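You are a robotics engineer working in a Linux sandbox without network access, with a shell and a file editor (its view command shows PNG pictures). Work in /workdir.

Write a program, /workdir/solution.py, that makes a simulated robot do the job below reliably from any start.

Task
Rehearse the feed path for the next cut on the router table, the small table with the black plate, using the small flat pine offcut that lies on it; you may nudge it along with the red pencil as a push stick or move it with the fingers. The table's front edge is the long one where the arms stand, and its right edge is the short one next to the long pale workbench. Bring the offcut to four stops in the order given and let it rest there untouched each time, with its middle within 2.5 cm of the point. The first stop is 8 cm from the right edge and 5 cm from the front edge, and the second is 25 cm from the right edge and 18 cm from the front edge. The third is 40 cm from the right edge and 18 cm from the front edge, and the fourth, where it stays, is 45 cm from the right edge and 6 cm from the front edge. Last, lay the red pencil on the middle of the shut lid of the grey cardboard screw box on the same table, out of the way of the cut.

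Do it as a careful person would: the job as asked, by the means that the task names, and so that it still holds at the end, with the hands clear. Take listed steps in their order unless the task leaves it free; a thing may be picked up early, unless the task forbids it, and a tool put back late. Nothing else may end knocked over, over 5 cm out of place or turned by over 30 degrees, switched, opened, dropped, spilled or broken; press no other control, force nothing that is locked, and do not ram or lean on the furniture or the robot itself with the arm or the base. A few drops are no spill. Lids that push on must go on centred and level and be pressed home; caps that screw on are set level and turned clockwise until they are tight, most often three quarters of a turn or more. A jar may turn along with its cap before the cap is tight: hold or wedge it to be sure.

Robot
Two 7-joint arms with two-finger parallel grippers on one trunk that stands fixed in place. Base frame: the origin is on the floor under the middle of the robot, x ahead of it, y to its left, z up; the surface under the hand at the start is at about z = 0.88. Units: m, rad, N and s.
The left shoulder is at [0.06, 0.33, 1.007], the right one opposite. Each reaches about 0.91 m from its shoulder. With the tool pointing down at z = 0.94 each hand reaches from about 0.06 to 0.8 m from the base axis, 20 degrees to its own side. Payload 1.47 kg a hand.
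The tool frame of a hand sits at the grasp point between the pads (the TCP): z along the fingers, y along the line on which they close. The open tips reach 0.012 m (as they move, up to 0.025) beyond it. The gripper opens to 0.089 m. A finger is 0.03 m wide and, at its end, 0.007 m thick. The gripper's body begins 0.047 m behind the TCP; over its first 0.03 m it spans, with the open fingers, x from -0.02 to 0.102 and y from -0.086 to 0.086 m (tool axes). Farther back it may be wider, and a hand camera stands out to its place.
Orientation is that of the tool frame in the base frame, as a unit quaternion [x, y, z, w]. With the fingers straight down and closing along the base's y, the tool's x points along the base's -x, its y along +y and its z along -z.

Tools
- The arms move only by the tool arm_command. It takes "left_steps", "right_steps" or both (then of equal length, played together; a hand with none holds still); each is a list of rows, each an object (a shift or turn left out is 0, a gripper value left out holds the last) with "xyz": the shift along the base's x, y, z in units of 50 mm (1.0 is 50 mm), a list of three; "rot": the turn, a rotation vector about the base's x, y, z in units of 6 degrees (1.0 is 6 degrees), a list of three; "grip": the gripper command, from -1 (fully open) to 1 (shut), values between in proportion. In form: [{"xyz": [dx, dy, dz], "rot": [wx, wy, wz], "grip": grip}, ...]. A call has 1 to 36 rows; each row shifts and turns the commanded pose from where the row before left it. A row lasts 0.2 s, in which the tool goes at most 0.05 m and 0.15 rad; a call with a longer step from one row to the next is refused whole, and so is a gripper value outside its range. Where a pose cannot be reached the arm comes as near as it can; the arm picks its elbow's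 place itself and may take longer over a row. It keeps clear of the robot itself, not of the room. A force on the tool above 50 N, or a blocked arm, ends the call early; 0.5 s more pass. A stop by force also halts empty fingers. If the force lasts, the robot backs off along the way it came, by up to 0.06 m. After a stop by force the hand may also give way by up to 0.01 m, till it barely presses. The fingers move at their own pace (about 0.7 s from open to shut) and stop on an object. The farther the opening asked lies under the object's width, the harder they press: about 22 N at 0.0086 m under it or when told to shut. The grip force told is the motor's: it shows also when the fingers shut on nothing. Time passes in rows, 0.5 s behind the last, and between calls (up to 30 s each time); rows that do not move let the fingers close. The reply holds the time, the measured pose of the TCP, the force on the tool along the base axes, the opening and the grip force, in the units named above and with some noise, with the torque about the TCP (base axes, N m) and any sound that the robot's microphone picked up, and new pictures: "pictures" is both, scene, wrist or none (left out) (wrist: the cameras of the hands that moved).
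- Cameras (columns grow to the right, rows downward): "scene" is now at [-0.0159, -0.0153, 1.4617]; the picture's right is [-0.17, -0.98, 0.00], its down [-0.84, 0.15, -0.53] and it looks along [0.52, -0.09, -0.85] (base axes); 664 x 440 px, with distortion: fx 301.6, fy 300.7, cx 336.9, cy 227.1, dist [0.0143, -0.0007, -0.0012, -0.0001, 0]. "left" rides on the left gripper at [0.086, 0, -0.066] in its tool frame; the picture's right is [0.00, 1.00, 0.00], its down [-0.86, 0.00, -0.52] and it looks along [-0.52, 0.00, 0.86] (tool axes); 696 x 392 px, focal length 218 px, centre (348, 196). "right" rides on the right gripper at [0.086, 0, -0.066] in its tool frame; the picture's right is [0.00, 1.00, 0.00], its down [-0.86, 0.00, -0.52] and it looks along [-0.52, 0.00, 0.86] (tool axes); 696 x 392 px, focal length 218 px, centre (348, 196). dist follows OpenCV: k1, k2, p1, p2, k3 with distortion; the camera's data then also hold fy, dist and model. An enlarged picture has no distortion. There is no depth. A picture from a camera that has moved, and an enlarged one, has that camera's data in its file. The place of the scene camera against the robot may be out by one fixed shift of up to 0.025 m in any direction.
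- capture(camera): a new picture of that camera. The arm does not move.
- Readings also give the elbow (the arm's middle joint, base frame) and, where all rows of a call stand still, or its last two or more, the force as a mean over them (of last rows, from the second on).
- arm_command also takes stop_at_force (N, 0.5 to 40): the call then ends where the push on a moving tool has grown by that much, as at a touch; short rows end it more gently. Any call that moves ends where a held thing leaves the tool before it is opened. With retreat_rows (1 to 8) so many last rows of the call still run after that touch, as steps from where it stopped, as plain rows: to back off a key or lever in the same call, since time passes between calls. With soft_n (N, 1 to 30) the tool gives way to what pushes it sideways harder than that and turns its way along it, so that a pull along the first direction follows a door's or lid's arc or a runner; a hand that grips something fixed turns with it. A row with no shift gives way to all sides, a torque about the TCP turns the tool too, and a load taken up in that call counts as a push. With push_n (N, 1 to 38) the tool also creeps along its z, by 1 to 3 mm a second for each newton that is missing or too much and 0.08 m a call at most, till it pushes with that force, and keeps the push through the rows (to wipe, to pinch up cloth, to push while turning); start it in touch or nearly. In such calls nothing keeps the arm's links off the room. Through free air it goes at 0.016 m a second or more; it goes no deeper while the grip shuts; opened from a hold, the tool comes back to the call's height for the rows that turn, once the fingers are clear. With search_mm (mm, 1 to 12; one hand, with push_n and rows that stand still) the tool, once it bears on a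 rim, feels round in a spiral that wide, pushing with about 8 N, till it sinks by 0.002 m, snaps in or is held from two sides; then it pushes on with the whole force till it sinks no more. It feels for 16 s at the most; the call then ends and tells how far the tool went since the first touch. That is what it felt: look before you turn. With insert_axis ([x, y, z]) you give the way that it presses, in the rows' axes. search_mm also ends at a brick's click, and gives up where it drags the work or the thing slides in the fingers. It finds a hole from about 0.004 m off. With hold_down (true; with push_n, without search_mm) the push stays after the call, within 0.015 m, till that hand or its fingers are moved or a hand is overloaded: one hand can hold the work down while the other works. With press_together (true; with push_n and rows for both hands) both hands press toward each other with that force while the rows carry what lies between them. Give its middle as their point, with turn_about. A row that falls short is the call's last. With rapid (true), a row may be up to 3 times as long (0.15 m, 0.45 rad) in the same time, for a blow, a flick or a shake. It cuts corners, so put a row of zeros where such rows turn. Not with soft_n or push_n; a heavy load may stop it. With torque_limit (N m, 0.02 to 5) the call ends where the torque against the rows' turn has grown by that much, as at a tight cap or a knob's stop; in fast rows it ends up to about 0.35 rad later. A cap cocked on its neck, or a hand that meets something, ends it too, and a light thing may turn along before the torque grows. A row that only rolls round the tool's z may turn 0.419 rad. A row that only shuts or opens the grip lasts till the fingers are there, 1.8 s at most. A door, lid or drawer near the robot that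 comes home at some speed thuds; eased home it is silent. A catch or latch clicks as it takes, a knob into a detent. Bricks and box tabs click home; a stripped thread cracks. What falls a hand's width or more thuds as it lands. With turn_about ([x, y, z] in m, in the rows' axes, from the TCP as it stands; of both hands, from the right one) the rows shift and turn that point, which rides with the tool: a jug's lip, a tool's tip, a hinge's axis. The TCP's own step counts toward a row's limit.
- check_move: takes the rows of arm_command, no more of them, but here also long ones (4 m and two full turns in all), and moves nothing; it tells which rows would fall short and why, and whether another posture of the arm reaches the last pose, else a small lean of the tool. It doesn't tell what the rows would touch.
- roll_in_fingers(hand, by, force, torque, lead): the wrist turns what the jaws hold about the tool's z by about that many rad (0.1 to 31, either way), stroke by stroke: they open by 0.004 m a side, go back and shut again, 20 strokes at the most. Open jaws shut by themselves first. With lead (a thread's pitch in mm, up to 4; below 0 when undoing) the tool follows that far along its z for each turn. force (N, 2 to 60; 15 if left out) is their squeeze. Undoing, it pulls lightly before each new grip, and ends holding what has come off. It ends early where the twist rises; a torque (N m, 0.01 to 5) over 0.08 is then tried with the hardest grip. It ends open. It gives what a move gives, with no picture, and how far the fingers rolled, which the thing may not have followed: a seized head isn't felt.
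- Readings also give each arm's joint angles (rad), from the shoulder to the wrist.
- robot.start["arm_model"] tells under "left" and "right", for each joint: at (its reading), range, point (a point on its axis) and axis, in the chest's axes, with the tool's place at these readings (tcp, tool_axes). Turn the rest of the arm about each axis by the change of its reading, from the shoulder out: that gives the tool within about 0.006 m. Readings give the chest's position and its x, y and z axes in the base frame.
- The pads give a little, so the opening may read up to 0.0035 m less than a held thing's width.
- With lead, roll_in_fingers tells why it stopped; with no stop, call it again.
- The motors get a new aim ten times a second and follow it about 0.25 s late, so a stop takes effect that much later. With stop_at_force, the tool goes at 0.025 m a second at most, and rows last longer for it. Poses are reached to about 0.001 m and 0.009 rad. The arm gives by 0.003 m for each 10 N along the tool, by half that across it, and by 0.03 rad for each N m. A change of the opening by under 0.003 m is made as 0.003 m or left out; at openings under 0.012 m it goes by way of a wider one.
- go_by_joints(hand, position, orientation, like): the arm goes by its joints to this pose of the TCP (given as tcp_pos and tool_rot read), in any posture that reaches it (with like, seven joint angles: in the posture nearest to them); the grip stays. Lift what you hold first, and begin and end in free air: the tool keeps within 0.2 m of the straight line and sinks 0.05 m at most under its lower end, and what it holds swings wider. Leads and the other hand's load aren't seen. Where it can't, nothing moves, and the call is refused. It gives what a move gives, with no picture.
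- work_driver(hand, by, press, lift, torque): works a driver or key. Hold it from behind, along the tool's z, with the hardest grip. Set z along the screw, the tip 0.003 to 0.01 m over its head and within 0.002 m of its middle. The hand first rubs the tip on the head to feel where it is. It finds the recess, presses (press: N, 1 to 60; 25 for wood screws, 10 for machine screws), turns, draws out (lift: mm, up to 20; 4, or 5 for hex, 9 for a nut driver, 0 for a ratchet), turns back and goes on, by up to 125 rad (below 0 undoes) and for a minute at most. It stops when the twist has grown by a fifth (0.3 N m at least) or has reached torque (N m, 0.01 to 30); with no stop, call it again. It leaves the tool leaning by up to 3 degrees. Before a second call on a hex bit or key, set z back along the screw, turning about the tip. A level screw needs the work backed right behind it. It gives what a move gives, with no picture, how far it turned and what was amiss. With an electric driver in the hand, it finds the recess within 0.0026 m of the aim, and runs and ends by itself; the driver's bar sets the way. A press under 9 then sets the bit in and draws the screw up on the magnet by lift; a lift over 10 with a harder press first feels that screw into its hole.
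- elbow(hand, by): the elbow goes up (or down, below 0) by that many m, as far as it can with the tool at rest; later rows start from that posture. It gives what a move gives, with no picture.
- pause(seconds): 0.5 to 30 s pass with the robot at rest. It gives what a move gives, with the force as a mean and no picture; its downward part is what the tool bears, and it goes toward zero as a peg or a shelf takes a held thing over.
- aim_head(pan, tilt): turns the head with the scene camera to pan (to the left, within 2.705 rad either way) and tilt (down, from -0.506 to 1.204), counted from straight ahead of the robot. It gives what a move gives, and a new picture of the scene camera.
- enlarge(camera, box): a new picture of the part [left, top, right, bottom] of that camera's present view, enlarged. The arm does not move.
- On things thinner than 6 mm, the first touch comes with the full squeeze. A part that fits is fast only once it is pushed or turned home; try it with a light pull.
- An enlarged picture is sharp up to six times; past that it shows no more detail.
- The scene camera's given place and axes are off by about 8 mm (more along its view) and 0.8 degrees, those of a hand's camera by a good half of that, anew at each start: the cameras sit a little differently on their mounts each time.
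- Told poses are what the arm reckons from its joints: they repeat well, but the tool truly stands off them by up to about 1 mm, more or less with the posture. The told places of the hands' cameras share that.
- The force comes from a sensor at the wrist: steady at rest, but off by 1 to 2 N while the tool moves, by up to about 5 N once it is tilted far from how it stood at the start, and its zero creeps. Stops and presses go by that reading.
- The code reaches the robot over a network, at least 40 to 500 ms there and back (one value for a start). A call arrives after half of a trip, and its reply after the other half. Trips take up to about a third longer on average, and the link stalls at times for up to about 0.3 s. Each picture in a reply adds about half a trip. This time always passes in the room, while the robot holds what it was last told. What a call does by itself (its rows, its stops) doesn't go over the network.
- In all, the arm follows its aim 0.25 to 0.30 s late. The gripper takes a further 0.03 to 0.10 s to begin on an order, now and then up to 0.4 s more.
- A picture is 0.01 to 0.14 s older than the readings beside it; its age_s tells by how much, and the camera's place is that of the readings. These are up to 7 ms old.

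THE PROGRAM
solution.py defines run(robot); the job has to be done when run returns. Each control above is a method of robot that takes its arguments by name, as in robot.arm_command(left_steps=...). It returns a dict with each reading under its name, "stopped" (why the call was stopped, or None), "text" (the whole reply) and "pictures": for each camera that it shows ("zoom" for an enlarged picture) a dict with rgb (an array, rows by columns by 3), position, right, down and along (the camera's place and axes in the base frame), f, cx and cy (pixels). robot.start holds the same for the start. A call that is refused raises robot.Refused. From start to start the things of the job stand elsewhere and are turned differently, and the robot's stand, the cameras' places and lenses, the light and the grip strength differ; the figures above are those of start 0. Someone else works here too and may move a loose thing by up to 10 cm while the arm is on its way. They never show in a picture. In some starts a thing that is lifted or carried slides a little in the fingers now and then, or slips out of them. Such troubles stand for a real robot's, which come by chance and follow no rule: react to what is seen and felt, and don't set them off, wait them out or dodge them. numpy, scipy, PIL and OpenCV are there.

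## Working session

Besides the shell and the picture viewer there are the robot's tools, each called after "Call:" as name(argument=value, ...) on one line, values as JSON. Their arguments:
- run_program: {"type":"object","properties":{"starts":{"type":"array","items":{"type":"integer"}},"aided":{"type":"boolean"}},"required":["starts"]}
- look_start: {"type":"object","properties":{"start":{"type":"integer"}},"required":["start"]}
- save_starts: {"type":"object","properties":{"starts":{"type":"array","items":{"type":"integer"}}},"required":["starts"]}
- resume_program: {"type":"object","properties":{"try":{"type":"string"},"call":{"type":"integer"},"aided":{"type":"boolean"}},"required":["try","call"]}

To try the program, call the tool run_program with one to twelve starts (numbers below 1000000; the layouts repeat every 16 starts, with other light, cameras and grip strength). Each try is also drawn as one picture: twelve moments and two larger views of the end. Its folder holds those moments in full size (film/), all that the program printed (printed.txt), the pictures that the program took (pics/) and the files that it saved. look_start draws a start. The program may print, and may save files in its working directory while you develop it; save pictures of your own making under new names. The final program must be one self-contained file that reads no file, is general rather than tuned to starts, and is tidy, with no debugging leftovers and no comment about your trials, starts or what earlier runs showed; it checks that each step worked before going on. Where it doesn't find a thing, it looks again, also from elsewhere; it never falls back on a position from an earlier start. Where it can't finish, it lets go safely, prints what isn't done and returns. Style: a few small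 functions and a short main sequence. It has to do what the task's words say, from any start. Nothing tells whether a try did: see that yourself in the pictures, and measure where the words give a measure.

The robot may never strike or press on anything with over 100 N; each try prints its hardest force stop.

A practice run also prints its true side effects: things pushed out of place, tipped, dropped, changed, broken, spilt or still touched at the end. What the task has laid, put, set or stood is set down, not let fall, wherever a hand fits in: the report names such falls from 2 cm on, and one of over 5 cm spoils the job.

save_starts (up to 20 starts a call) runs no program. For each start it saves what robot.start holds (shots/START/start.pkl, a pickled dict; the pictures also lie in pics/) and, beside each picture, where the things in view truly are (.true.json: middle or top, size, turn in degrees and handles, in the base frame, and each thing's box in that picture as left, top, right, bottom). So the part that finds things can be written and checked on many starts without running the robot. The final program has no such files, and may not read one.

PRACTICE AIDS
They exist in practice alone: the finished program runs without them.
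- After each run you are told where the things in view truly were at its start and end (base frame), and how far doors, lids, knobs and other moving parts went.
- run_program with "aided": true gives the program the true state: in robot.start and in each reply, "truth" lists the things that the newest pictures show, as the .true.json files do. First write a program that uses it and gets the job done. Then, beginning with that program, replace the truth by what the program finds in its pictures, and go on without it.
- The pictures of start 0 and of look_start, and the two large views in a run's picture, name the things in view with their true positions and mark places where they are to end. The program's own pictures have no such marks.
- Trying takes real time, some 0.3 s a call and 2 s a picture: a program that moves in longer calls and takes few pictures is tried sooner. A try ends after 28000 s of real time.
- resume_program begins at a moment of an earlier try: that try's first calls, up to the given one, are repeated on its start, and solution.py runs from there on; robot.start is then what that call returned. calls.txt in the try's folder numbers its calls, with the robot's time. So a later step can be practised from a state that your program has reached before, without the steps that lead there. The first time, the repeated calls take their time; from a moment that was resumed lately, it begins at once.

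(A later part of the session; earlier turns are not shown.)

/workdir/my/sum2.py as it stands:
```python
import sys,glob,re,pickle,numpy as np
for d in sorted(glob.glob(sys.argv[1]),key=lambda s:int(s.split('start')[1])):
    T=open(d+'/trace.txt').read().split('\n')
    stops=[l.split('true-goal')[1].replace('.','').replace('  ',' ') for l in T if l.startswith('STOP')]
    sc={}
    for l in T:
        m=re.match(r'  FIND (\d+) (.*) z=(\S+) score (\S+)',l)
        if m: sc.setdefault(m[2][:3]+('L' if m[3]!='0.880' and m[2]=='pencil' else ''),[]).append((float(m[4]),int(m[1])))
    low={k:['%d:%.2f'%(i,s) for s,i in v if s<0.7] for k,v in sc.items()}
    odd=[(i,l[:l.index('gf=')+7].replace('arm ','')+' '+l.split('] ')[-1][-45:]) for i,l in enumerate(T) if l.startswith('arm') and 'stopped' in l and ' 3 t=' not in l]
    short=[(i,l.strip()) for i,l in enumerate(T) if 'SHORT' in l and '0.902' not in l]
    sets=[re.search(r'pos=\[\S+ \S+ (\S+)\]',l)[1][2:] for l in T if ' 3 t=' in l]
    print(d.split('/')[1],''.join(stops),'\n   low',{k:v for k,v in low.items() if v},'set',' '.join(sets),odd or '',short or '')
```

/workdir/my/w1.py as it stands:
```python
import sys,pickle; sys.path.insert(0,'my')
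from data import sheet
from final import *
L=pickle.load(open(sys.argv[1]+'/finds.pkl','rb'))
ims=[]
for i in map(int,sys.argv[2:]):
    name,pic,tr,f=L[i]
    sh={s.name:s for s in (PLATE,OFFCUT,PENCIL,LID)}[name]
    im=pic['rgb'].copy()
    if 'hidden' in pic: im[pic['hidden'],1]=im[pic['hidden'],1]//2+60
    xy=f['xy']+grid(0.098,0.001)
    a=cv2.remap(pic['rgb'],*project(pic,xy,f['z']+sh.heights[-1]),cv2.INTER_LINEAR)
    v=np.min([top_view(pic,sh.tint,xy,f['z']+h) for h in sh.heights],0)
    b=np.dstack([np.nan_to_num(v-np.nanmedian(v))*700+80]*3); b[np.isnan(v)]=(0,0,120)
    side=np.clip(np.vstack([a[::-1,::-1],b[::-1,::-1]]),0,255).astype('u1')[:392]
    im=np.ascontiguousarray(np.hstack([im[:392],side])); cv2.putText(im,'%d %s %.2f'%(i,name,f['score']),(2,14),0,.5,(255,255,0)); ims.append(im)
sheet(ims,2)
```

Call:
run_program(starts=[16,17,18,19,20,21,22,23], aided=true)

```text
start 16: the program ran to its end; ended at 269 s after 161 calls; force stops 0; side effects: none; picture: runs/008_start16/film.png
truly, at the start (base frame, m): pine scrap middle [0.24, -0.205, 0.889], turned -83.0 degrees; router table front edge top [0.25, 0.0, 0.88], turned -90.0 degrees; black insert plate top [0.4, 0.0, 0.88], turned -90.0 degrees; router table top top [0.4, 0.0, 0.88], turned -90.0 degrees; pencil middle [0.341, -0.337, 0.884], turned -178.0 degrees; screw box lid middle [0.601, -0.289, 0.945], turned to -0.0 degrees (shut 0.0, open 150.0); front left middle plate screw middle [0.338, 0.049, 0.873], slid to -0.0 (shut 0.0, open 0.008); front right middle plate screw middle [0.337, -0.047, 0.873], slid to -0.0 (shut 0.0, open 0.008); front left corner plate screw middle [0.338, 0.145, 0.873], slid to -0.0 (shut 0.0, open 0.008); cream driver bit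 middle [0.557, 0.133, 0.909], turned to -0.0 degrees (shut 0.0, open 360.0); front right corner plate screw middle [0.337, -0.143, 0.873], slid to -0.0 (shut 0.0, open 0.008); cream driver trigger middle [0.61, 0.185, 0.911], slid to -0.0 (shut 0.0, open 0.008); cream driver direction switch middle [0.631, 0.174, 0.907], slid to -0.004 (shut -0.004, open 0.004); impact driver middle [0.633, 0.198, 0.915], turned -85.0 degrees; screw box middle [0.592, -0.288, 0.912], turned -96.0 degrees; thick pine board middle [0.39, -0.66, 0.897], turned -87.0 degrees
truly, at the end (base frame, m): pine scrap middle [0.263, 0.099, 0.889], turned -90.0 degrees; router table front edge top [0.25, 0.0, 0.88], turned -90.0 degrees; black insert plate top [0.4, 0.0, 0.88], turned -90.0 degrees; router table top top [0.4, 0.0, 0.88], turned -90.0 degrees; pencil middle [0.603, -0.282, 0.95], turned -97.0 degrees; screw box lid middle [0.601, -0.289, 0.945], turned to -0.0 degrees (shut 0.0, open 150.0); thick pine board middle [0.39, -0.66, 0.897], turned -87.0 degrees; five amp hour battery middle [0.616, 0.31, 0.917], turned -85.0 degrees; screw box middle [0.592, -0.288, 0.912], turned -96.0 degrees; grey rag middle [0.617, -0.617, 0.908], its own corners [[0.582, -0.555, 0.885], [0.681, -0.627, 0.887], [0.522, -0.73, 0.915], [0.654, -0.593, 0.944]], 20% lying open; front left corner plate screw middle [0.338, 0.145, 0.873], slid to -0.0 (shut 0.0, open 0.008); front right corner plate screw middle [0.337, -0.143, 0.873], slid to -0.0 (shut 0.0, open 0.008)
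truly, parts that move: screw box lid turns from 0 (shut) to 150 (open) degrees: -0 at the start, -0 to -0 on the way, -0 at the end; front left middle plate screw slides from 0 (shut) to 8 (open) mm: -0 at the start, -0 to -0 on the way, -0 at the end; front right middle plate screw slides from 0 (shut) to 8 (open) mm: -0 at the start, -0 to -0 on the way, -0 at the end; front left corner plate screw slides from 0 (shut) to 8 (open) mm: -0 at the start, -0 to -0 on the way, -0 at the end; cream driver bit turns from 0 (shut) to 360 (open) degrees: -0 at the start, -0 to -0 on the way, -0 at the end; front right corner plate screw slides from 0 (shut) to 8 (open) mm: -0 at the start, -0 to -0 on the way, -0 at the end; cream driver trigger slides from 0 (shut) to 8 (open) mm: -0 at the start, -0 to -0 on the way, -0 at the end; cream driver direction switch slides from -4 (shut) to 4 (open) mm: -4 at the start, -4 to -4 on the way, -4 at the end
stop 1: 8.1 cm from the right edge, 5.0 cm from the front edge
stop 2: 25.3 cm from the right edge, 18.2 cm from the front edge
stop 3: 40.3 cm from the right edge, 18.1 cm from the front edge
stop 4: 45.4 cm from the right edge, 5.9 cm from the front edge

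start 17: the program ran to its end; ended at 283 s after 150 calls; force stops 0; side effects: none; picture: runs/008_start17/film.png
truly, at the start (base frame, m): pine scrap middle [0.433, -0.013, 0.889], turned 85.0 degrees; router table front edge top [0.25, 0.05, 0.88], turned -90.0 degrees; black insert plate top [0.4, 0.05, 0.88], turned -90.0 degrees; router table top top [0.4, 0.05, 0.88], turned -90.0 degrees; pencil middle [0.296, -0.225, 0.884], turned -24.0 degrees; screw box lid middle [0.601, -0.239, 0.945], turned to -0.0 degrees (shut 0.0, open 150.0); cream driver bit middle [0.557, 0.183, 0.909], turned to -0.0 degrees (shut 0.0, open 360.0); screw box middle [0.592, -0.238, 0.912], turned -96.0 degrees; cream driver trigger middle [0.61, 0.235, 0.911], slid to -0.0 (shut 0.0, open 0.008); impact driver middle [0.633, 0.248, 0.915], turned -85.0 degrees
truly, at the end (base frame, m): pine scrap middle [0.264, 0.148, 0.889], turned 90.0 degrees; router table front edge top [0.25, 0.05, 0.88], turned -90.0 degrees; black insert plate top [0.4, 0.05, 0.88], turned -90.0 degrees; router table top top [0.4, 0.05, 0.88], turned -90.0 degrees; pencil middle [0.6, -0.244, 0.95], turned 84.0 degrees; screw box lid middle [0.601, -0.239, 0.945], turned to -0.0 degrees (shut 0.0, open 150.0); thick pine board middle [0.39, -0.61, 0.897], turned -87.0 degrees; five amp hour battery middle [0.616, 0.361, 0.917], turned -85.0 degrees; grey rag middle [0.617, -0.567, 0.908], its own corners [[0.582, -0.504, 0.885], [0.681, -0.576, 0.887], [0.522, -0.68, 0.915], [0.654, -0.543, 0.944]], 20% lying open; screw box middle [0.592, -0.238, 0.912], turned -96.0 degrees; cream driver trigger middle [0.61, 0.235, 0.911], slid to -0.0 (shut 0.0, open 0.008); cream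 driver bit middle [0.557, 0.183, 0.909], turned to -0.0 degrees (shut 0.0, open 360.0); router speed dial middle [0.636, -0.709, 0.97], turned to 120.0 degrees (shut 0.0, open 240.0); trim router middle [0.637, -0.75, 1.024], turned 180.0 degrees; impact driver middle [0.633, 0.248, 0.915], turned -85.0 degrees; router switch middle [0.599, -0.75, 0.964], slid to -0.0 (shut 0.0, open 0.009)
truly, parts that move: screw box lid turns from 0 (shut) to 150 (open) degrees: -0 at the start, -0 to -0 on the way, -0 at the end; cream driver bit turns from 0 (shut) to 360 (open) degrees: -0 at the start, -0 to -0 on the way, -0 at the end; cream driver trigger slides from 0 (shut) to 8 (open) mm: -0 at the start, -0 to -0 on the way, -0 at the end; router speed dial turns from 0 (shut) to 240 (open) degrees: 120 at the start, 120 to 120 on the way, 120 at the end; router switch slides from 0 (shut) to 9 (open) mm: -0 at the start, -0 to -0 on the way, -0 at the end; back right corner plate screw slides from 0 (shut) to 8 (open) mm: -0 at the start, -0 to -0 on the way, -0 at the end; cream driver direction switch slides from -4 (shut) to 4 (open) mm: -4 at the start, -4 to -4 on the way, -4 at the end; front right corner plate screw slides from 0 (shut) to 8 (open) mm: -0 at the start, -0 to -0 on the way, -0 at the end
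stop 1: 8.2 cm from the right edge, 4.8 cm from the front edge
stop 2: 25.1 cm from the right edge, 17.8 cm from the front edge
stop 3: 40.0 cm from the right edge, 17.8 cm from the front edge
stop 4: 45.1 cm from the right edge, 5.9 cm from the front edge

start 18: the program ran to its end; ended at 306 s after 150 calls; force stops 0; side effects: none; picture: runs/008_start18/film.png
truly, at the start (base frame, m): pine scrap middle [0.554, 0.047, 0.889], turned 93.0 degrees; router table front edge top [0.25, 0.05, 0.88], turned -90.0 degrees; black insert plate top [0.4, 0.05, 0.88], turned -90.0 degrees; router table top top [0.4, 0.05, 0.88], turned -90.0 degrees; pencil middle [0.287, -0.154, 0.884], turned -49.0 degrees; screw box lid middle [0.601, -0.239, 0.945], turned to -0.0 degrees (shut 0.0, open 150.0); front left middle plate screw middle [0.338, 0.099, 0.873], slid to -0.0 (shut 0.0, open 0.008); front left corner plate screw middle [0.338, 0.195, 0.873], slid to -0.0 (shut 0.0, open 0.008); front right middle plate screw middle [0.337, 0.003, 0.873], slid to -0.0 (shut 0.0, open 0.008); cream driver bit middle [0.557, 0.183, 0.909], turned to -0.0 degrees (shut 0.0, open 360.0); front right corner plate screw middle [0.337, -0.093, 0.873], slid to -0.0 (shut 0.0, open 0.008); cream driver trigger middle [0.61, 0.235, 0.911], slid to -0.0 (shut 0.0, open 0.008); impact driver middle [0.633, 0.248, 0.915], turned -85.0 degrees; screw box middle [0.592, -0.238, 0.912], turned -96.0 degrees; five amp hour battery middle [0.616, 0.361, 0.917], turned -85.0 degrees
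truly, at the end (base frame, m): pine scrap middle [0.265, 0.148, 0.889], turned 90.0 degrees; router table front edge top [0.25, 0.05, 0.88], turned -90.0 degrees; black insert plate top [0.4, 0.05, 0.88], turned -90.0 degrees; router table top top [0.4, 0.05, 0.88], turned -90.0 degrees; pencil middle [0.599, -0.244, 0.95], turned 84.0 degrees; screw box lid middle [0.601, -0.239, 0.945], turned to -0.0 degrees (shut 0.0, open 150.0); thick pine board middle [0.39, -0.61, 0.897], turned -87.0 degrees; five amp hour battery middle [0.616, 0.361, 0.917], turned -85.0 degrees; grey rag middle [0.617, -0.567, 0.908], its own corners [[0.582, -0.504, 0.885], [0.681, -0.576, 0.887], [0.522, -0.68, 0.915], [0.654, -0.543, 0.944]], 20% lying open; front left corner plate screw middle [0.338, 0.195, 0.873], slid to -0.0 (shut 0.0, open 0.008); screw box middle [0.592, -0.238, 0.912], turned -96.0 degrees; cream driver trigger middle [0.61, 0.235, 0.911], slid to -0.0 (shut 0.0, open 0.008); cream driver bit middle [0.557, 0.183, 0.909], turned to -0.0 degrees (shut 0.0, open 360.0); router speed dial middle [0.636, -0.709, 0.97], turned to 120.0 degrees (shut 0.0, open 240.0); trim router middle [0.637, -0.75, 1.024], turned 180.0 degrees; impact driver middle [0.633, 0.248, 0.915], turned -85.0 degrees
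truly, parts that move: screw box lid turns from 0 (shut) to 150 (open) degrees: -0 at the start, -0 to -0 on the way, -0 at the end; front left middle plate screw slides from 0 (shut) to 8 (open) mm: -0 at the start, -0 to -0 on the way, -0 at the end; front left corner plate screw slides from 0 (shut) to 8 (open) mm: -0 at the start, -0 to -0 on the way, -0 at the end; front right middle plate screw slides from 0 (shut) to 8 (open) mm: -0 at the start, -0 to -0 on the way, -0 at the end; cream driver bit turns from 0 (shut) to 360 (open) degrees: -0 at the start, -0 to -0 on the way, -0 at the end; front right corner plate screw slides from 0 (shut) to 8 (open) mm: -0 at the start, -0 to -0 on the way, -0 at the end; cream driver trigger slides from 0 (shut) to 8 (open) mm: -0 at the start, -0 to -0 on the way, -0 at the end; chamfer bit turns from 0 (shut) to 360 (open) degrees: -0 at the start, -0 to -0 on the way, -0 at the end
stop 1: 8.1 cm from the right edge, 5.1 cm from the front edge
stop 2: 25.1 cm from the right edge, 17.9 cm from the front edge
stop 3: 40.3 cm from the right edge, 17.9 cm from the front edge
stop 4: 45.3 cm from the right edge, 5.9 cm from the front edge

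start 19: the program ran to its end; ended at 271 s after 161 calls; force stops 0; side effects: none; picture: runs/008_start19/film.png
truly, at the start (base frame, m): pine scrap middle [0.34, 0.102, 0.889], turned -180.0 degrees; router table front edge top [0.3, 0.05, 0.88], turned -90.0 degrees; black insert plate top [0.45, 0.05, 0.88], turned -90.0 degrees; router table top top [0.45, 0.05, 0.88], turned -90.0 degrees; pencil middle [0.287, -0.215, 0.884], turned 119.0 degrees; screw box lid middle [0.651, -0.239, 0.945], turned to -0.0 degrees (shut 0.0, open 150.0); cream driver bit middle [0.607, 0.183, 0.909], turned to -0.0 degrees (shut 0.0, open 360.0); cream driver trigger middle [0.66, 0.235, 0.911], slid to -0.0 (shut 0.0, open 0.008); impact driver middle [0.683, 0.248, 0.915], turned -85.0 degrees; screw box middle [0.642, -0.238, 0.912], turned -96.0 degrees; five amp hour battery middle [0.666, 0.36, 0.917], turned -85.0 degrees
truly, at the end (base frame, m): pine scrap middle [0.315, 0.147, 0.889], turned -90.0 degrees; router table front edge top [0.3, 0.05, 0.88], turned -90.0 degrees; black insert plate top [0.45, 0.05, 0.88], turned -90.0 degrees; router table top top [0.45, 0.05, 0.88], turned -90.0 degrees; pencil middle [0.65, -0.245, 0.95], turned 84.0 degrees; screw box lid middle [0.651, -0.239, 0.945], turned to -0.0 degrees (shut 0.0, open 150.0); thick pine board middle [0.44, -0.61, 0.897], turned -87.0 degrees; five amp hour battery middle [0.666, 0.36, 0.917], turned -85.0 degrees; grey rag middle [0.667, -0.567, 0.908], its own corners [[0.632, -0.505, 0.885], [0.731, -0.577, 0.887], [0.572, -0.68, 0.915], [0.704, -0.543, 0.944]], 20% lying open
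truly, parts that move: screw box lid turns from 0 (shut) to 150 (open) degrees: -0 at the start, -0 to -0 on the way, -0 at the end; cream driver bit turns from 0 (shut) to 360 (open) degrees: -0 at the start, -0 to -0 on the way, -0 at the end; cream driver trigger slides from 0 (shut) to 8 (open) mm: -0 at the start, -0 to -0 on the way, -0 at the end; chamfer bit turns from 0 (shut) to 360 (open) degrees: -0 at the start, -0 to -0 on the way, -0 at the end; front right corner plate screw slides from 0 (shut) to 8 (open) mm: -0 at the start, -0 to -0 on the way, -0 at the end; right side plate screw slides from 0 (shut) to 8 (open) mm: -0 at the start, -0 to -0 on the way, -0 at the end; back right corner plate screw slides from 0 (shut) to 8 (open) mm: -0 at the start, -0 to -0 on the way, -0 at the end; front left middle plate screw slides from 0 (shut) to 8 (open) mm: -0 at the start, -0 to -0 on the way, -0 at the end
stop 1: 8.2 cm from the right edge, 5.0 cm from the front edge
stop 2: 25.2 cm from the right edge, 18.1 cm from the front edge
stop 3: 40.4 cm from the right edge, 18.3 cm from the front edge
stop 4: 45.3 cm from the right edge, 6.1 cm from the front edge

start 20: the program ran to its end; ended at 248 s after 148 calls; force stops 0; side effects: none; picture: runs/008_start20/film.png
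truly, at the start (base frame, m): pine scrap middle [0.441, 0.026, 0.889], turned 95.0 degrees; router table front edge top [0.3, 0.05, 0.88], turned -90.0 degrees; black insert plate top [0.45, 0.05, 0.88], turned -90.0 degrees; router table top top [0.45, 0.05, 0.88], turned -90.0 degrees; pencil middle [0.439, -0.225, 0.884], turned -28.0 degrees; screw box lid middle [0.651, -0.239, 0.945], turned to -0.0 degrees (shut 0.0, open 150.0); cream driver bit middle [0.607, 0.183, 0.909], turned to -0.0 degrees (shut 0.0, open 360.0); cream driver trigger middle [0.66, 0.235, 0.911], slid to -0.0 (shut 0.0, open 0.008); screw box middle [0.642, -0.238, 0.912], turned -96.0 degrees; impact driver middle [0.683, 0.248, 0.915], turned -85.0 degrees; five amp hour battery middle [0.666, 0.36, 0.917], turned -85.0 degrees
truly, at the end (base frame, m): pine scrap middle [0.314, 0.149, 0.889], turned 90.0 degrees; router table front edge top [0.3, 0.05, 0.88], turned -90.0 degrees; black insert plate top [0.45, 0.05, 0.88], turned -90.0 degrees; router table top top [0.45, 0.05, 0.88], turned -90.0 degrees; pencil middle [0.649, -0.243, 0.95], turned 84.0 degrees; screw box lid middle [0.651, -0.239, 0.945], turned to -0.0 degrees (shut 0.0, open 150.0); thick pine board middle [0.44, -0.61, 0.897], turned -87.0 degrees; five amp hour battery middle [0.666, 0.36, 0.917], turned -85.0 degrees; grey rag middle [0.667, -0.567, 0.908], its own corners [[0.632, -0.505, 0.885], [0.731, -0.577, 0.887], [0.572, -0.68, 0.915], [0.704, -0.543, 0.944]], 20% lying open
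truly, parts that move: screw box lid turns from 0 (shut) to 150 (open) degrees: -0 at the start, -0 to -0 on the way, -0 at the end; cream driver bit turns from 0 (shut) to 360 (open) degrees: -0 at the start, -0 to -0 on the way, -0 at the end; cream driver trigger slides from 0 (shut) to 8 (open) mm: -0 at the start, -0 to -0 on the way, -0 at the end; front right corner plate screw slides from 0 (shut) to 8 (open) mm: -0 at the start, -0 to -0 on the way, -0 at the end; front right middle plate screw slides from 0 (shut) to 8 (open) mm: -0 at the start, -0 to -0 on the way, -0 at the end; front left middle plate screw slides from 0 (shut) to 8 (open) mm: -0 at the start, -0 to -0 on the way, -0 at the end; back right middle plate screw slides from 0 (shut) to 8 (open) mm: -0 at the start, -0 to -0 on the way, -0 at the end; back left middle plate screw slides from 0 (shut) to 8 (open) mm: -0 at the start, -0 to -0 on the way, -0 at the end
stop 1: 8.2 cm from the right edge, 4.8 cm from the front edge
stop 2: 25.1 cm from the right edge, 17.8 cm from the front edge
stop 3: 40.3 cm from the right edge, 17.8 cm from the front edge
stop 4: 45.1 cm from the right edge, 6.0 cm from the front edge

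start 21: the program ran to its end; ended at 236 s after 131 calls; force stops 0; side effects: none; picture: runs/008_start21/film.png
truly, at the start (base frame, m): pine scrap middle [0.286, 0.028, 0.889], turned 97.0 degrees; router table front edge top [0.25, 0.05, 0.88], turned -90.0 degrees; black insert plate top [0.4, 0.05, 0.88], turned -90.0 degrees; router table top top [0.4, 0.05, 0.88], turned -90.0 degrees; pencil middle [0.427, -0.23, 0.884], turned 47.0 degrees; screw box lid middle [0.601, -0.239, 0.945], turned to -0.0 degrees (shut 0.0, open 150.0); front left middle plate screw middle [0.338, 0.099, 0.873], slid to -0.0 (shut 0.0, open 0.008); front right middle plate screw middle [0.337, 0.003, 0.873], slid to -0.0 (shut 0.0, open 0.008); front left corner plate screw middle [0.338, 0.195, 0.873], slid to -0.0 (shut 0.0, open 0.008); front right corner plate screw middle [0.337, -0.093, 0.873], slid to -0.0 (shut 0.0, open 0.008); cream driver bit middle [0.557, 0.183, 0.909], turned to -0.0 degrees (shut 0.0, open 360.0); cream driver trigger middle [0.61, 0.235, 0.911], slid to -0.0 (shut 0.0, open 0.008); impact driver middle [0.633, 0.248, 0.915], turned -85.0 degrees; screw box middle [0.592, -0.238, 0.912], turned -96.0 degrees; five amp hour battery middle [0.616, 0.36, 0.917], turned -85.0 degrees
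truly, at the end (base frame, m): pine scrap middle [0.266, 0.149, 0.889], turned 90.0 degrees; router table front edge top [0.25, 0.05, 0.88], turned -90.0 degrees; black insert plate top [0.4, 0.05, 0.88], turned -90.0 degrees; router table top top [0.4, 0.05, 0.88], turned -90.0 degrees; pencil middle [0.603, -0.244, 0.95], turned 84.0 degrees; screw box lid middle [0.601, -0.239, 0.945], turned to -0.0 degrees (shut 0.0, open 150.0); thick pine board middle [0.39, -0.61, 0.897], turned -87.0 degrees; five amp hour battery middle [0.616, 0.36, 0.917], turned -85.0 degrees; grey rag middle [0.617, -0.567, 0.908], its own corners [[0.582, -0.505, 0.885], [0.681, -0.577, 0.887], [0.522, -0.68, 0.915], [0.654, -0.543, 0.944]], 20% lying open; front left corner plate screw middle [0.338, 0.195, 0.873], slid to -0.0 (shut 0.0, open 0.008); screw box middle [0.592, -0.238, 0.912], turned -96.0 degrees; cream driver trigger middle [0.61, 0.235, 0.911], slid to -0.0 (shut 0.0, open 0.008); cream driver bit middle [0.557, 0.183, 0.909], turned to -0.0 degrees (shut 0.0, open 360.0); router speed dial middle [0.636, -0.71, 0.97], turned to 120.0 degrees (shut 0.0, open 240.0); trim router middle [0.637, -0.75, 1.024], turned 180.0 degrees; impact driver middle [0.633, 0.248, 0.915], turned -85.0 degrees
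truly, parts that move: screw box lid turns from 0 (shut) to 150 (open) degrees: -0 at the start, -0 to -0 on the way, -0 at the end; front left middle plate screw slides from 0 (shut) to 8 (open) mm: -0 at the start, -0 to -0 on the way, -0 at the end; front right middle plate screw slides from 0 (shut) to 8 (open) mm: -0 at the start, -0 to -0 on the way, -0 at the end; front left corner plate screw slides from 0 (shut) to 8 (open) mm: -0 at the start, -0 to -0 on the way, -0 at the end; front right corner plate screw slides from 0 (shut) to 8 (open) mm: -0 at the start, -0 to -0 on the way, -0 at the end; cream driver bit turns from 0 (shut) to 360 (open) degrees: -0 at the start, -0 to -0 on the way, -0 at the end; cream driver trigger slides from 0 (shut) to 8 (open) mm: -0 at the start, -0 to -0 on the way, -0 at the end; chamfer bit turns from 0 (shut) to 360 (open) degrees: -0 at the start, -0 to -0 on the way, -0 at the end
stop 1: 8.1 cm from the right edge, 5.0 cm from the front edge
stop 2: 25.2 cm from the right edge, 17.9 cm from the front edge
stop 3: 39.8 cm from the right edge, 17.8 cm from the front edge
stop 4: 45.0 cm from the right edge, 6.0 cm from the front edge

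start 22: the program ran to its end; ended at 261 s after 150 calls; force stops 0; side effects: none; picture: runs/008_start22/film.png
truly, at the start (base frame, m): pine scrap middle [0.536, 0.079, 0.889], turned -94.0 degrees; router table front edge top [0.25, 0.05, 0.88], turned -90.0 degrees; black insert plate top [0.4, 0.05, 0.88], turned -90.0 degrees; router table top top [0.4, 0.05, 0.88], turned -90.0 degrees; pencil middle [0.297, -0.265, 0.884], turned 153.0 degrees; screw box lid middle [0.601, -0.239, 0.945], turned to -0.0 degrees (shut 0.0, open 150.0); cream driver bit middle [0.557, 0.183, 0.909], turned to -0.0 degrees (shut 0.0, open 360.0); screw box middle [0.592, -0.238, 0.912], turned -96.0 degrees; cream driver trigger middle [0.61, 0.235, 0.911], slid to -0.0 (shut 0.0, open 0.008); impact driver middle [0.633, 0.248, 0.915], turned -85.0 degrees; five amp hour battery middle [0.616, 0.36, 0.917], turned -85.0 degrees
truly, at the end (base frame, m): pine scrap middle [0.264, 0.147, 0.889], turned -90.0 degrees; router table front edge top [0.25, 0.05, 0.88], turned -90.0 degrees; black insert plate top [0.4, 0.05, 0.88], turned -90.0 degrees; router table top top [0.4, 0.05, 0.88], turned -90.0 degrees; pencil middle [0.604, -0.233, 0.95], turned -96.0 degrees; screw box lid middle [0.601, -0.239, 0.945], turned to -0.0 degrees (shut 0.0, open 150.0); thick pine board middle [0.39, -0.61, 0.897], turned -87.0 degrees; five amp hour battery middle [0.616, 0.36, 0.917], turned -85.0 degrees; grey rag middle [0.617, -0.567, 0.908], its own corners [[0.582, -0.505, 0.885], [0.681, -0.577, 0.887], [0.522, -0.68, 0.915], [0.654, -0.543, 0.944]], 20% lying open; screw box middle [0.592, -0.238, 0.912], turned -96.0 degrees; cream driver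 trigger middle [0.61, 0.235, 0.911], slid to -0.0 (shut 0.0, open 0.008); cream driver bit middle [0.557, 0.183, 0.909], turned to -0.0 degrees (shut 0.0, open 360.0); router speed dial middle [0.636, -0.71, 0.97], turned to 120.0 degrees (shut 0.0, open 240.0); trim router middle [0.637, -0.75, 1.024], turned 180.0 degrees; impact driver middle [0.633, 0.248, 0.915], turned -85.0 degrees; router switch middle [0.599, -0.75, 0.964], slid to -0.0 (shut 0.0, open 0.009)
truly, parts that move: screw box lid turns from 0 (shut) to 150 (open) degrees: -0 at the start, -0 to -0 on the way, -0 at the end; cream driver bit turns from 0 (shut) to 360 (open) degrees: -0 at the start, -0 to -0 on the way, -0 at the end; cream driver trigger slides from 0 (shut) to 8 (open) mm: -0 at the start, -0 to -0 on the way, -0 at the end; chamfer bit turns from 0 (shut) to 360 (open) degrees: -0 at the start, -0 to -0 on the way, -0 at the end; router speed dial turns from 0 (shut) to 240 (open) degrees: 120 at the start, 120 to 120 on the way, 120 at the end; router switch slides from 0 (shut) to 9 (open) mm: -0 at the start, -0 to -0 on the way, -0 at the end; cream driver direction switch slides from -4 (shut) to 4 (open) mm: -4 at the start, -4 to -4 on the way, -4 at the end; front right corner plate screw slides from 0 (shut) to 8 (open) mm: -0 at the start, -0 to -0 on the way, -0 at the end
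stop 1: 8.4 cm from the right edge, 5.1 cm from the front edge
stop 2: 25.1 cm from the right edge, 18.1 cm from the front edge
stop 3: 40.3 cm from the right edge, 18.2 cm from the front edge
stop 4: 45.1 cm from the right edge, 5.9 cm from the front edge

start 23: the program ran to its end; ended at 216 s after 129 calls; force stops 0; side effects: none; picture: runs/008_start23/film.png
truly, at the start (base frame, m): pine scrap middle [0.519, -0.074, 0.889], turned 96.0 degrees; router table front edge top [0.3, 0.05, 0.88], turned -90.0 degrees; black insert plate top [0.45, 0.05, 0.88], turned -90.0 degrees; router table top top [0.45, 0.05, 0.88], turned -90.0 degrees; pencil middle [0.4, -0.251, 0.884], turned -134.0 degrees; screw box lid middle [0.651, -0.239, 0.945], turned to -0.0 degrees (shut 0.0, open 150.0); front left middle plate screw middle [0.388, 0.099, 0.873], slid to -0.0 (shut 0.0, open 0.008); front right middle plate screw middle [0.387, 0.003, 0.873], slid to -0.0 (shut 0.0, open 0.008); front left corner plate screw middle [0.388, 0.195, 0.873], slid to -0.0 (shut 0.0, open 0.008); front right corner plate screw middle [0.387, -0.093, 0.873], slid to -0.0 (shut 0.0, open 0.008); cream driver bit middle [0.607, 0.183, 0.909], turned to -0.0 degrees (shut 0.0, open 360.0); cream driver trigger middle [0.66, 0.235, 0.911], slid to -0.0 (shut 0.0, open 0.008); screw box middle [0.642, -0.238, 0.912], turned -96.0 degrees; impact driver middle [0.683, 0.248, 0.915], turned -85.0 degrees; five amp hour battery middle [0.666, 0.36, 0.917], turned -85.0 degrees
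truly, at the end (base frame, m): pine scrap middle [0.317, 0.149, 0.889], turned 90.0 degrees; router table front edge top [0.3, 0.05, 0.88], turned -90.0 degrees; black insert plate top [0.45, 0.05, 0.88], turned -90.0 degrees; router table top top [0.45, 0.05, 0.88], turned -90.0 degrees; pencil middle [0.654, -0.235, 0.95], turned -96.0 degrees; screw box lid middle [0.651, -0.239, 0.945], turned to -0.0 degrees (shut 0.0, open 150.0); thick pine board middle [0.44, -0.61, 0.897], turned -87.0 degrees; front left corner plate screw middle [0.388, 0.195, 0.873], slid to -0.0 (shut 0.0, open 0.008); five amp hour battery middle [0.666, 0.36, 0.917], turned -85.0 degrees; grey rag middle [0.667, -0.567, 0.908], its own corners [[0.632, -0.505, 0.885], [0.731, -0.577, 0.887], [0.572, -0.68, 0.915], [0.704, -0.543, 0.944]], 20% lying open
truly, parts that move: screw box lid turns from 0 (shut) to 150 (open) degrees: -0 at the start, -0 to -0 on the way, -0 at the end; front left middle plate screw slides from 0 (shut) to 8 (open) mm: -0 at the start, -0 to -0 on the way, -0 at the end; front right middle plate screw slides from 0 (shut) to 8 (open) mm: -0 at the start, -0 to -0 on the way, -0 at the end; front left corner plate screw slides from 0 (shut) to 8 (open) mm: -0 at the start, -0 to -0 on the way, -0 at the end; front right corner plate screw slides from 0 (shut) to 8 (open) mm: -0 at the start, -0 to -0 on the way, -0 at the end; cream driver bit turns from 0 (shut) to 360 (open) degrees: -0 at the start, -0 to -0 on the way, -0 at the end; cream driver trigger slides from 0 (shut) to 8 (open) mm: -0 at the start, -0 to -0 on the way, -0 at the end; chamfer bit turns from 0 (shut) to 360 (open) degrees: -0 at the start, -0 to -0 on the way, -0 at the end
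stop 1: 8.1 cm from the right edge, 5.0 cm from the front edge
stop 2: 25.0 cm from the right edge, 18.0 cm from the front edge
stop 3: 39.9 cm from the right edge, 17.9 cm from the front edge
stop 4: 45.2 cm from the right edge, 6.2 cm from the front edge
```

```bash
cd /workdir
python3 my/sum2.py 'runs/008*'; grep -h -E "w=0.0(0[5-9]|4[89]|5)[0-9]* gf=([0-9]|1[0-5])\." runs/008*/trace.txt | cut -c1-110
```

```text
008_start16  [-6 -3] [-5 -2] [-7 -3] [-7 -1] [-7 -1] 
   low {'scr': ['30:0.51'], 'penL': ['33:0.33']} set 9064 9059 9071 9071 9059 973  
008_start17  [-6 -0] [-5 -2] [-5 -2] [-6 -2] [-6 -2] 
   low {'scr': ['26:0.52'], 'penL': ['29:0.38']} set 9055 9063 9058 9065 906 9727  
008_start18  [-5 -2] [-5 -3] [-5 -0] [-5 -2] [-5 -2] 
   low {'scr': ['26:0.54', '33:0.69'], 'penL': ['29:0.34']} set 9067 9058 9057 9066 9058 9711  
008_start19  [-6 -2] [-5 -4] [-4 -3] [-5 -3] [-5 -3] 
   low {'pen': ['5:0.35'], 'scr': ['30:0.52', '37:0.67'], 'penL': ['33:0.36']} set 9066 9062 9065 9066 9158 973  
008_start20  [-7 -0] [-6 -1] [-6 -1] [-6 -1] [-6 -1] 
   low {'scr': ['26:0.52'], 'penL': ['29:0.35']} set 9059 9056 9053 9057 9723 [(43, 'r n=11  t=83.3 pos=[0.4319, -0.0561, 0.9228] w=0.0000 gf=15.4 l; the commanded pose is now the measured one')] 
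008_start21  [-5 -1] [-4 -1] [-4 -1] [-4 -1] [-4 -1] 
   low {'scr': ['22:0.52', '29:0.67'], 'penL': ['25:0.29']} set 9064 906 9066 9072 9711  
008_start22  [-5 1] [-6 -4] [-5 -2] [-6 -3] [-6 -3] 
   low {'scr': ['26:0.52'], 'penL': ['29:0.36']} set 9057 9058 906 9061 9061 9728  
008_start23  [-4 -2] [-2 -3] [-3 -1] [-3 -1] [-3 -1] 
   low {'off': ['7:0.66', '30:0.68'], 'scr': ['22:0.63'], 'penL': ['24:0.35']} set 9124 9058 9064 9058 9721  
```

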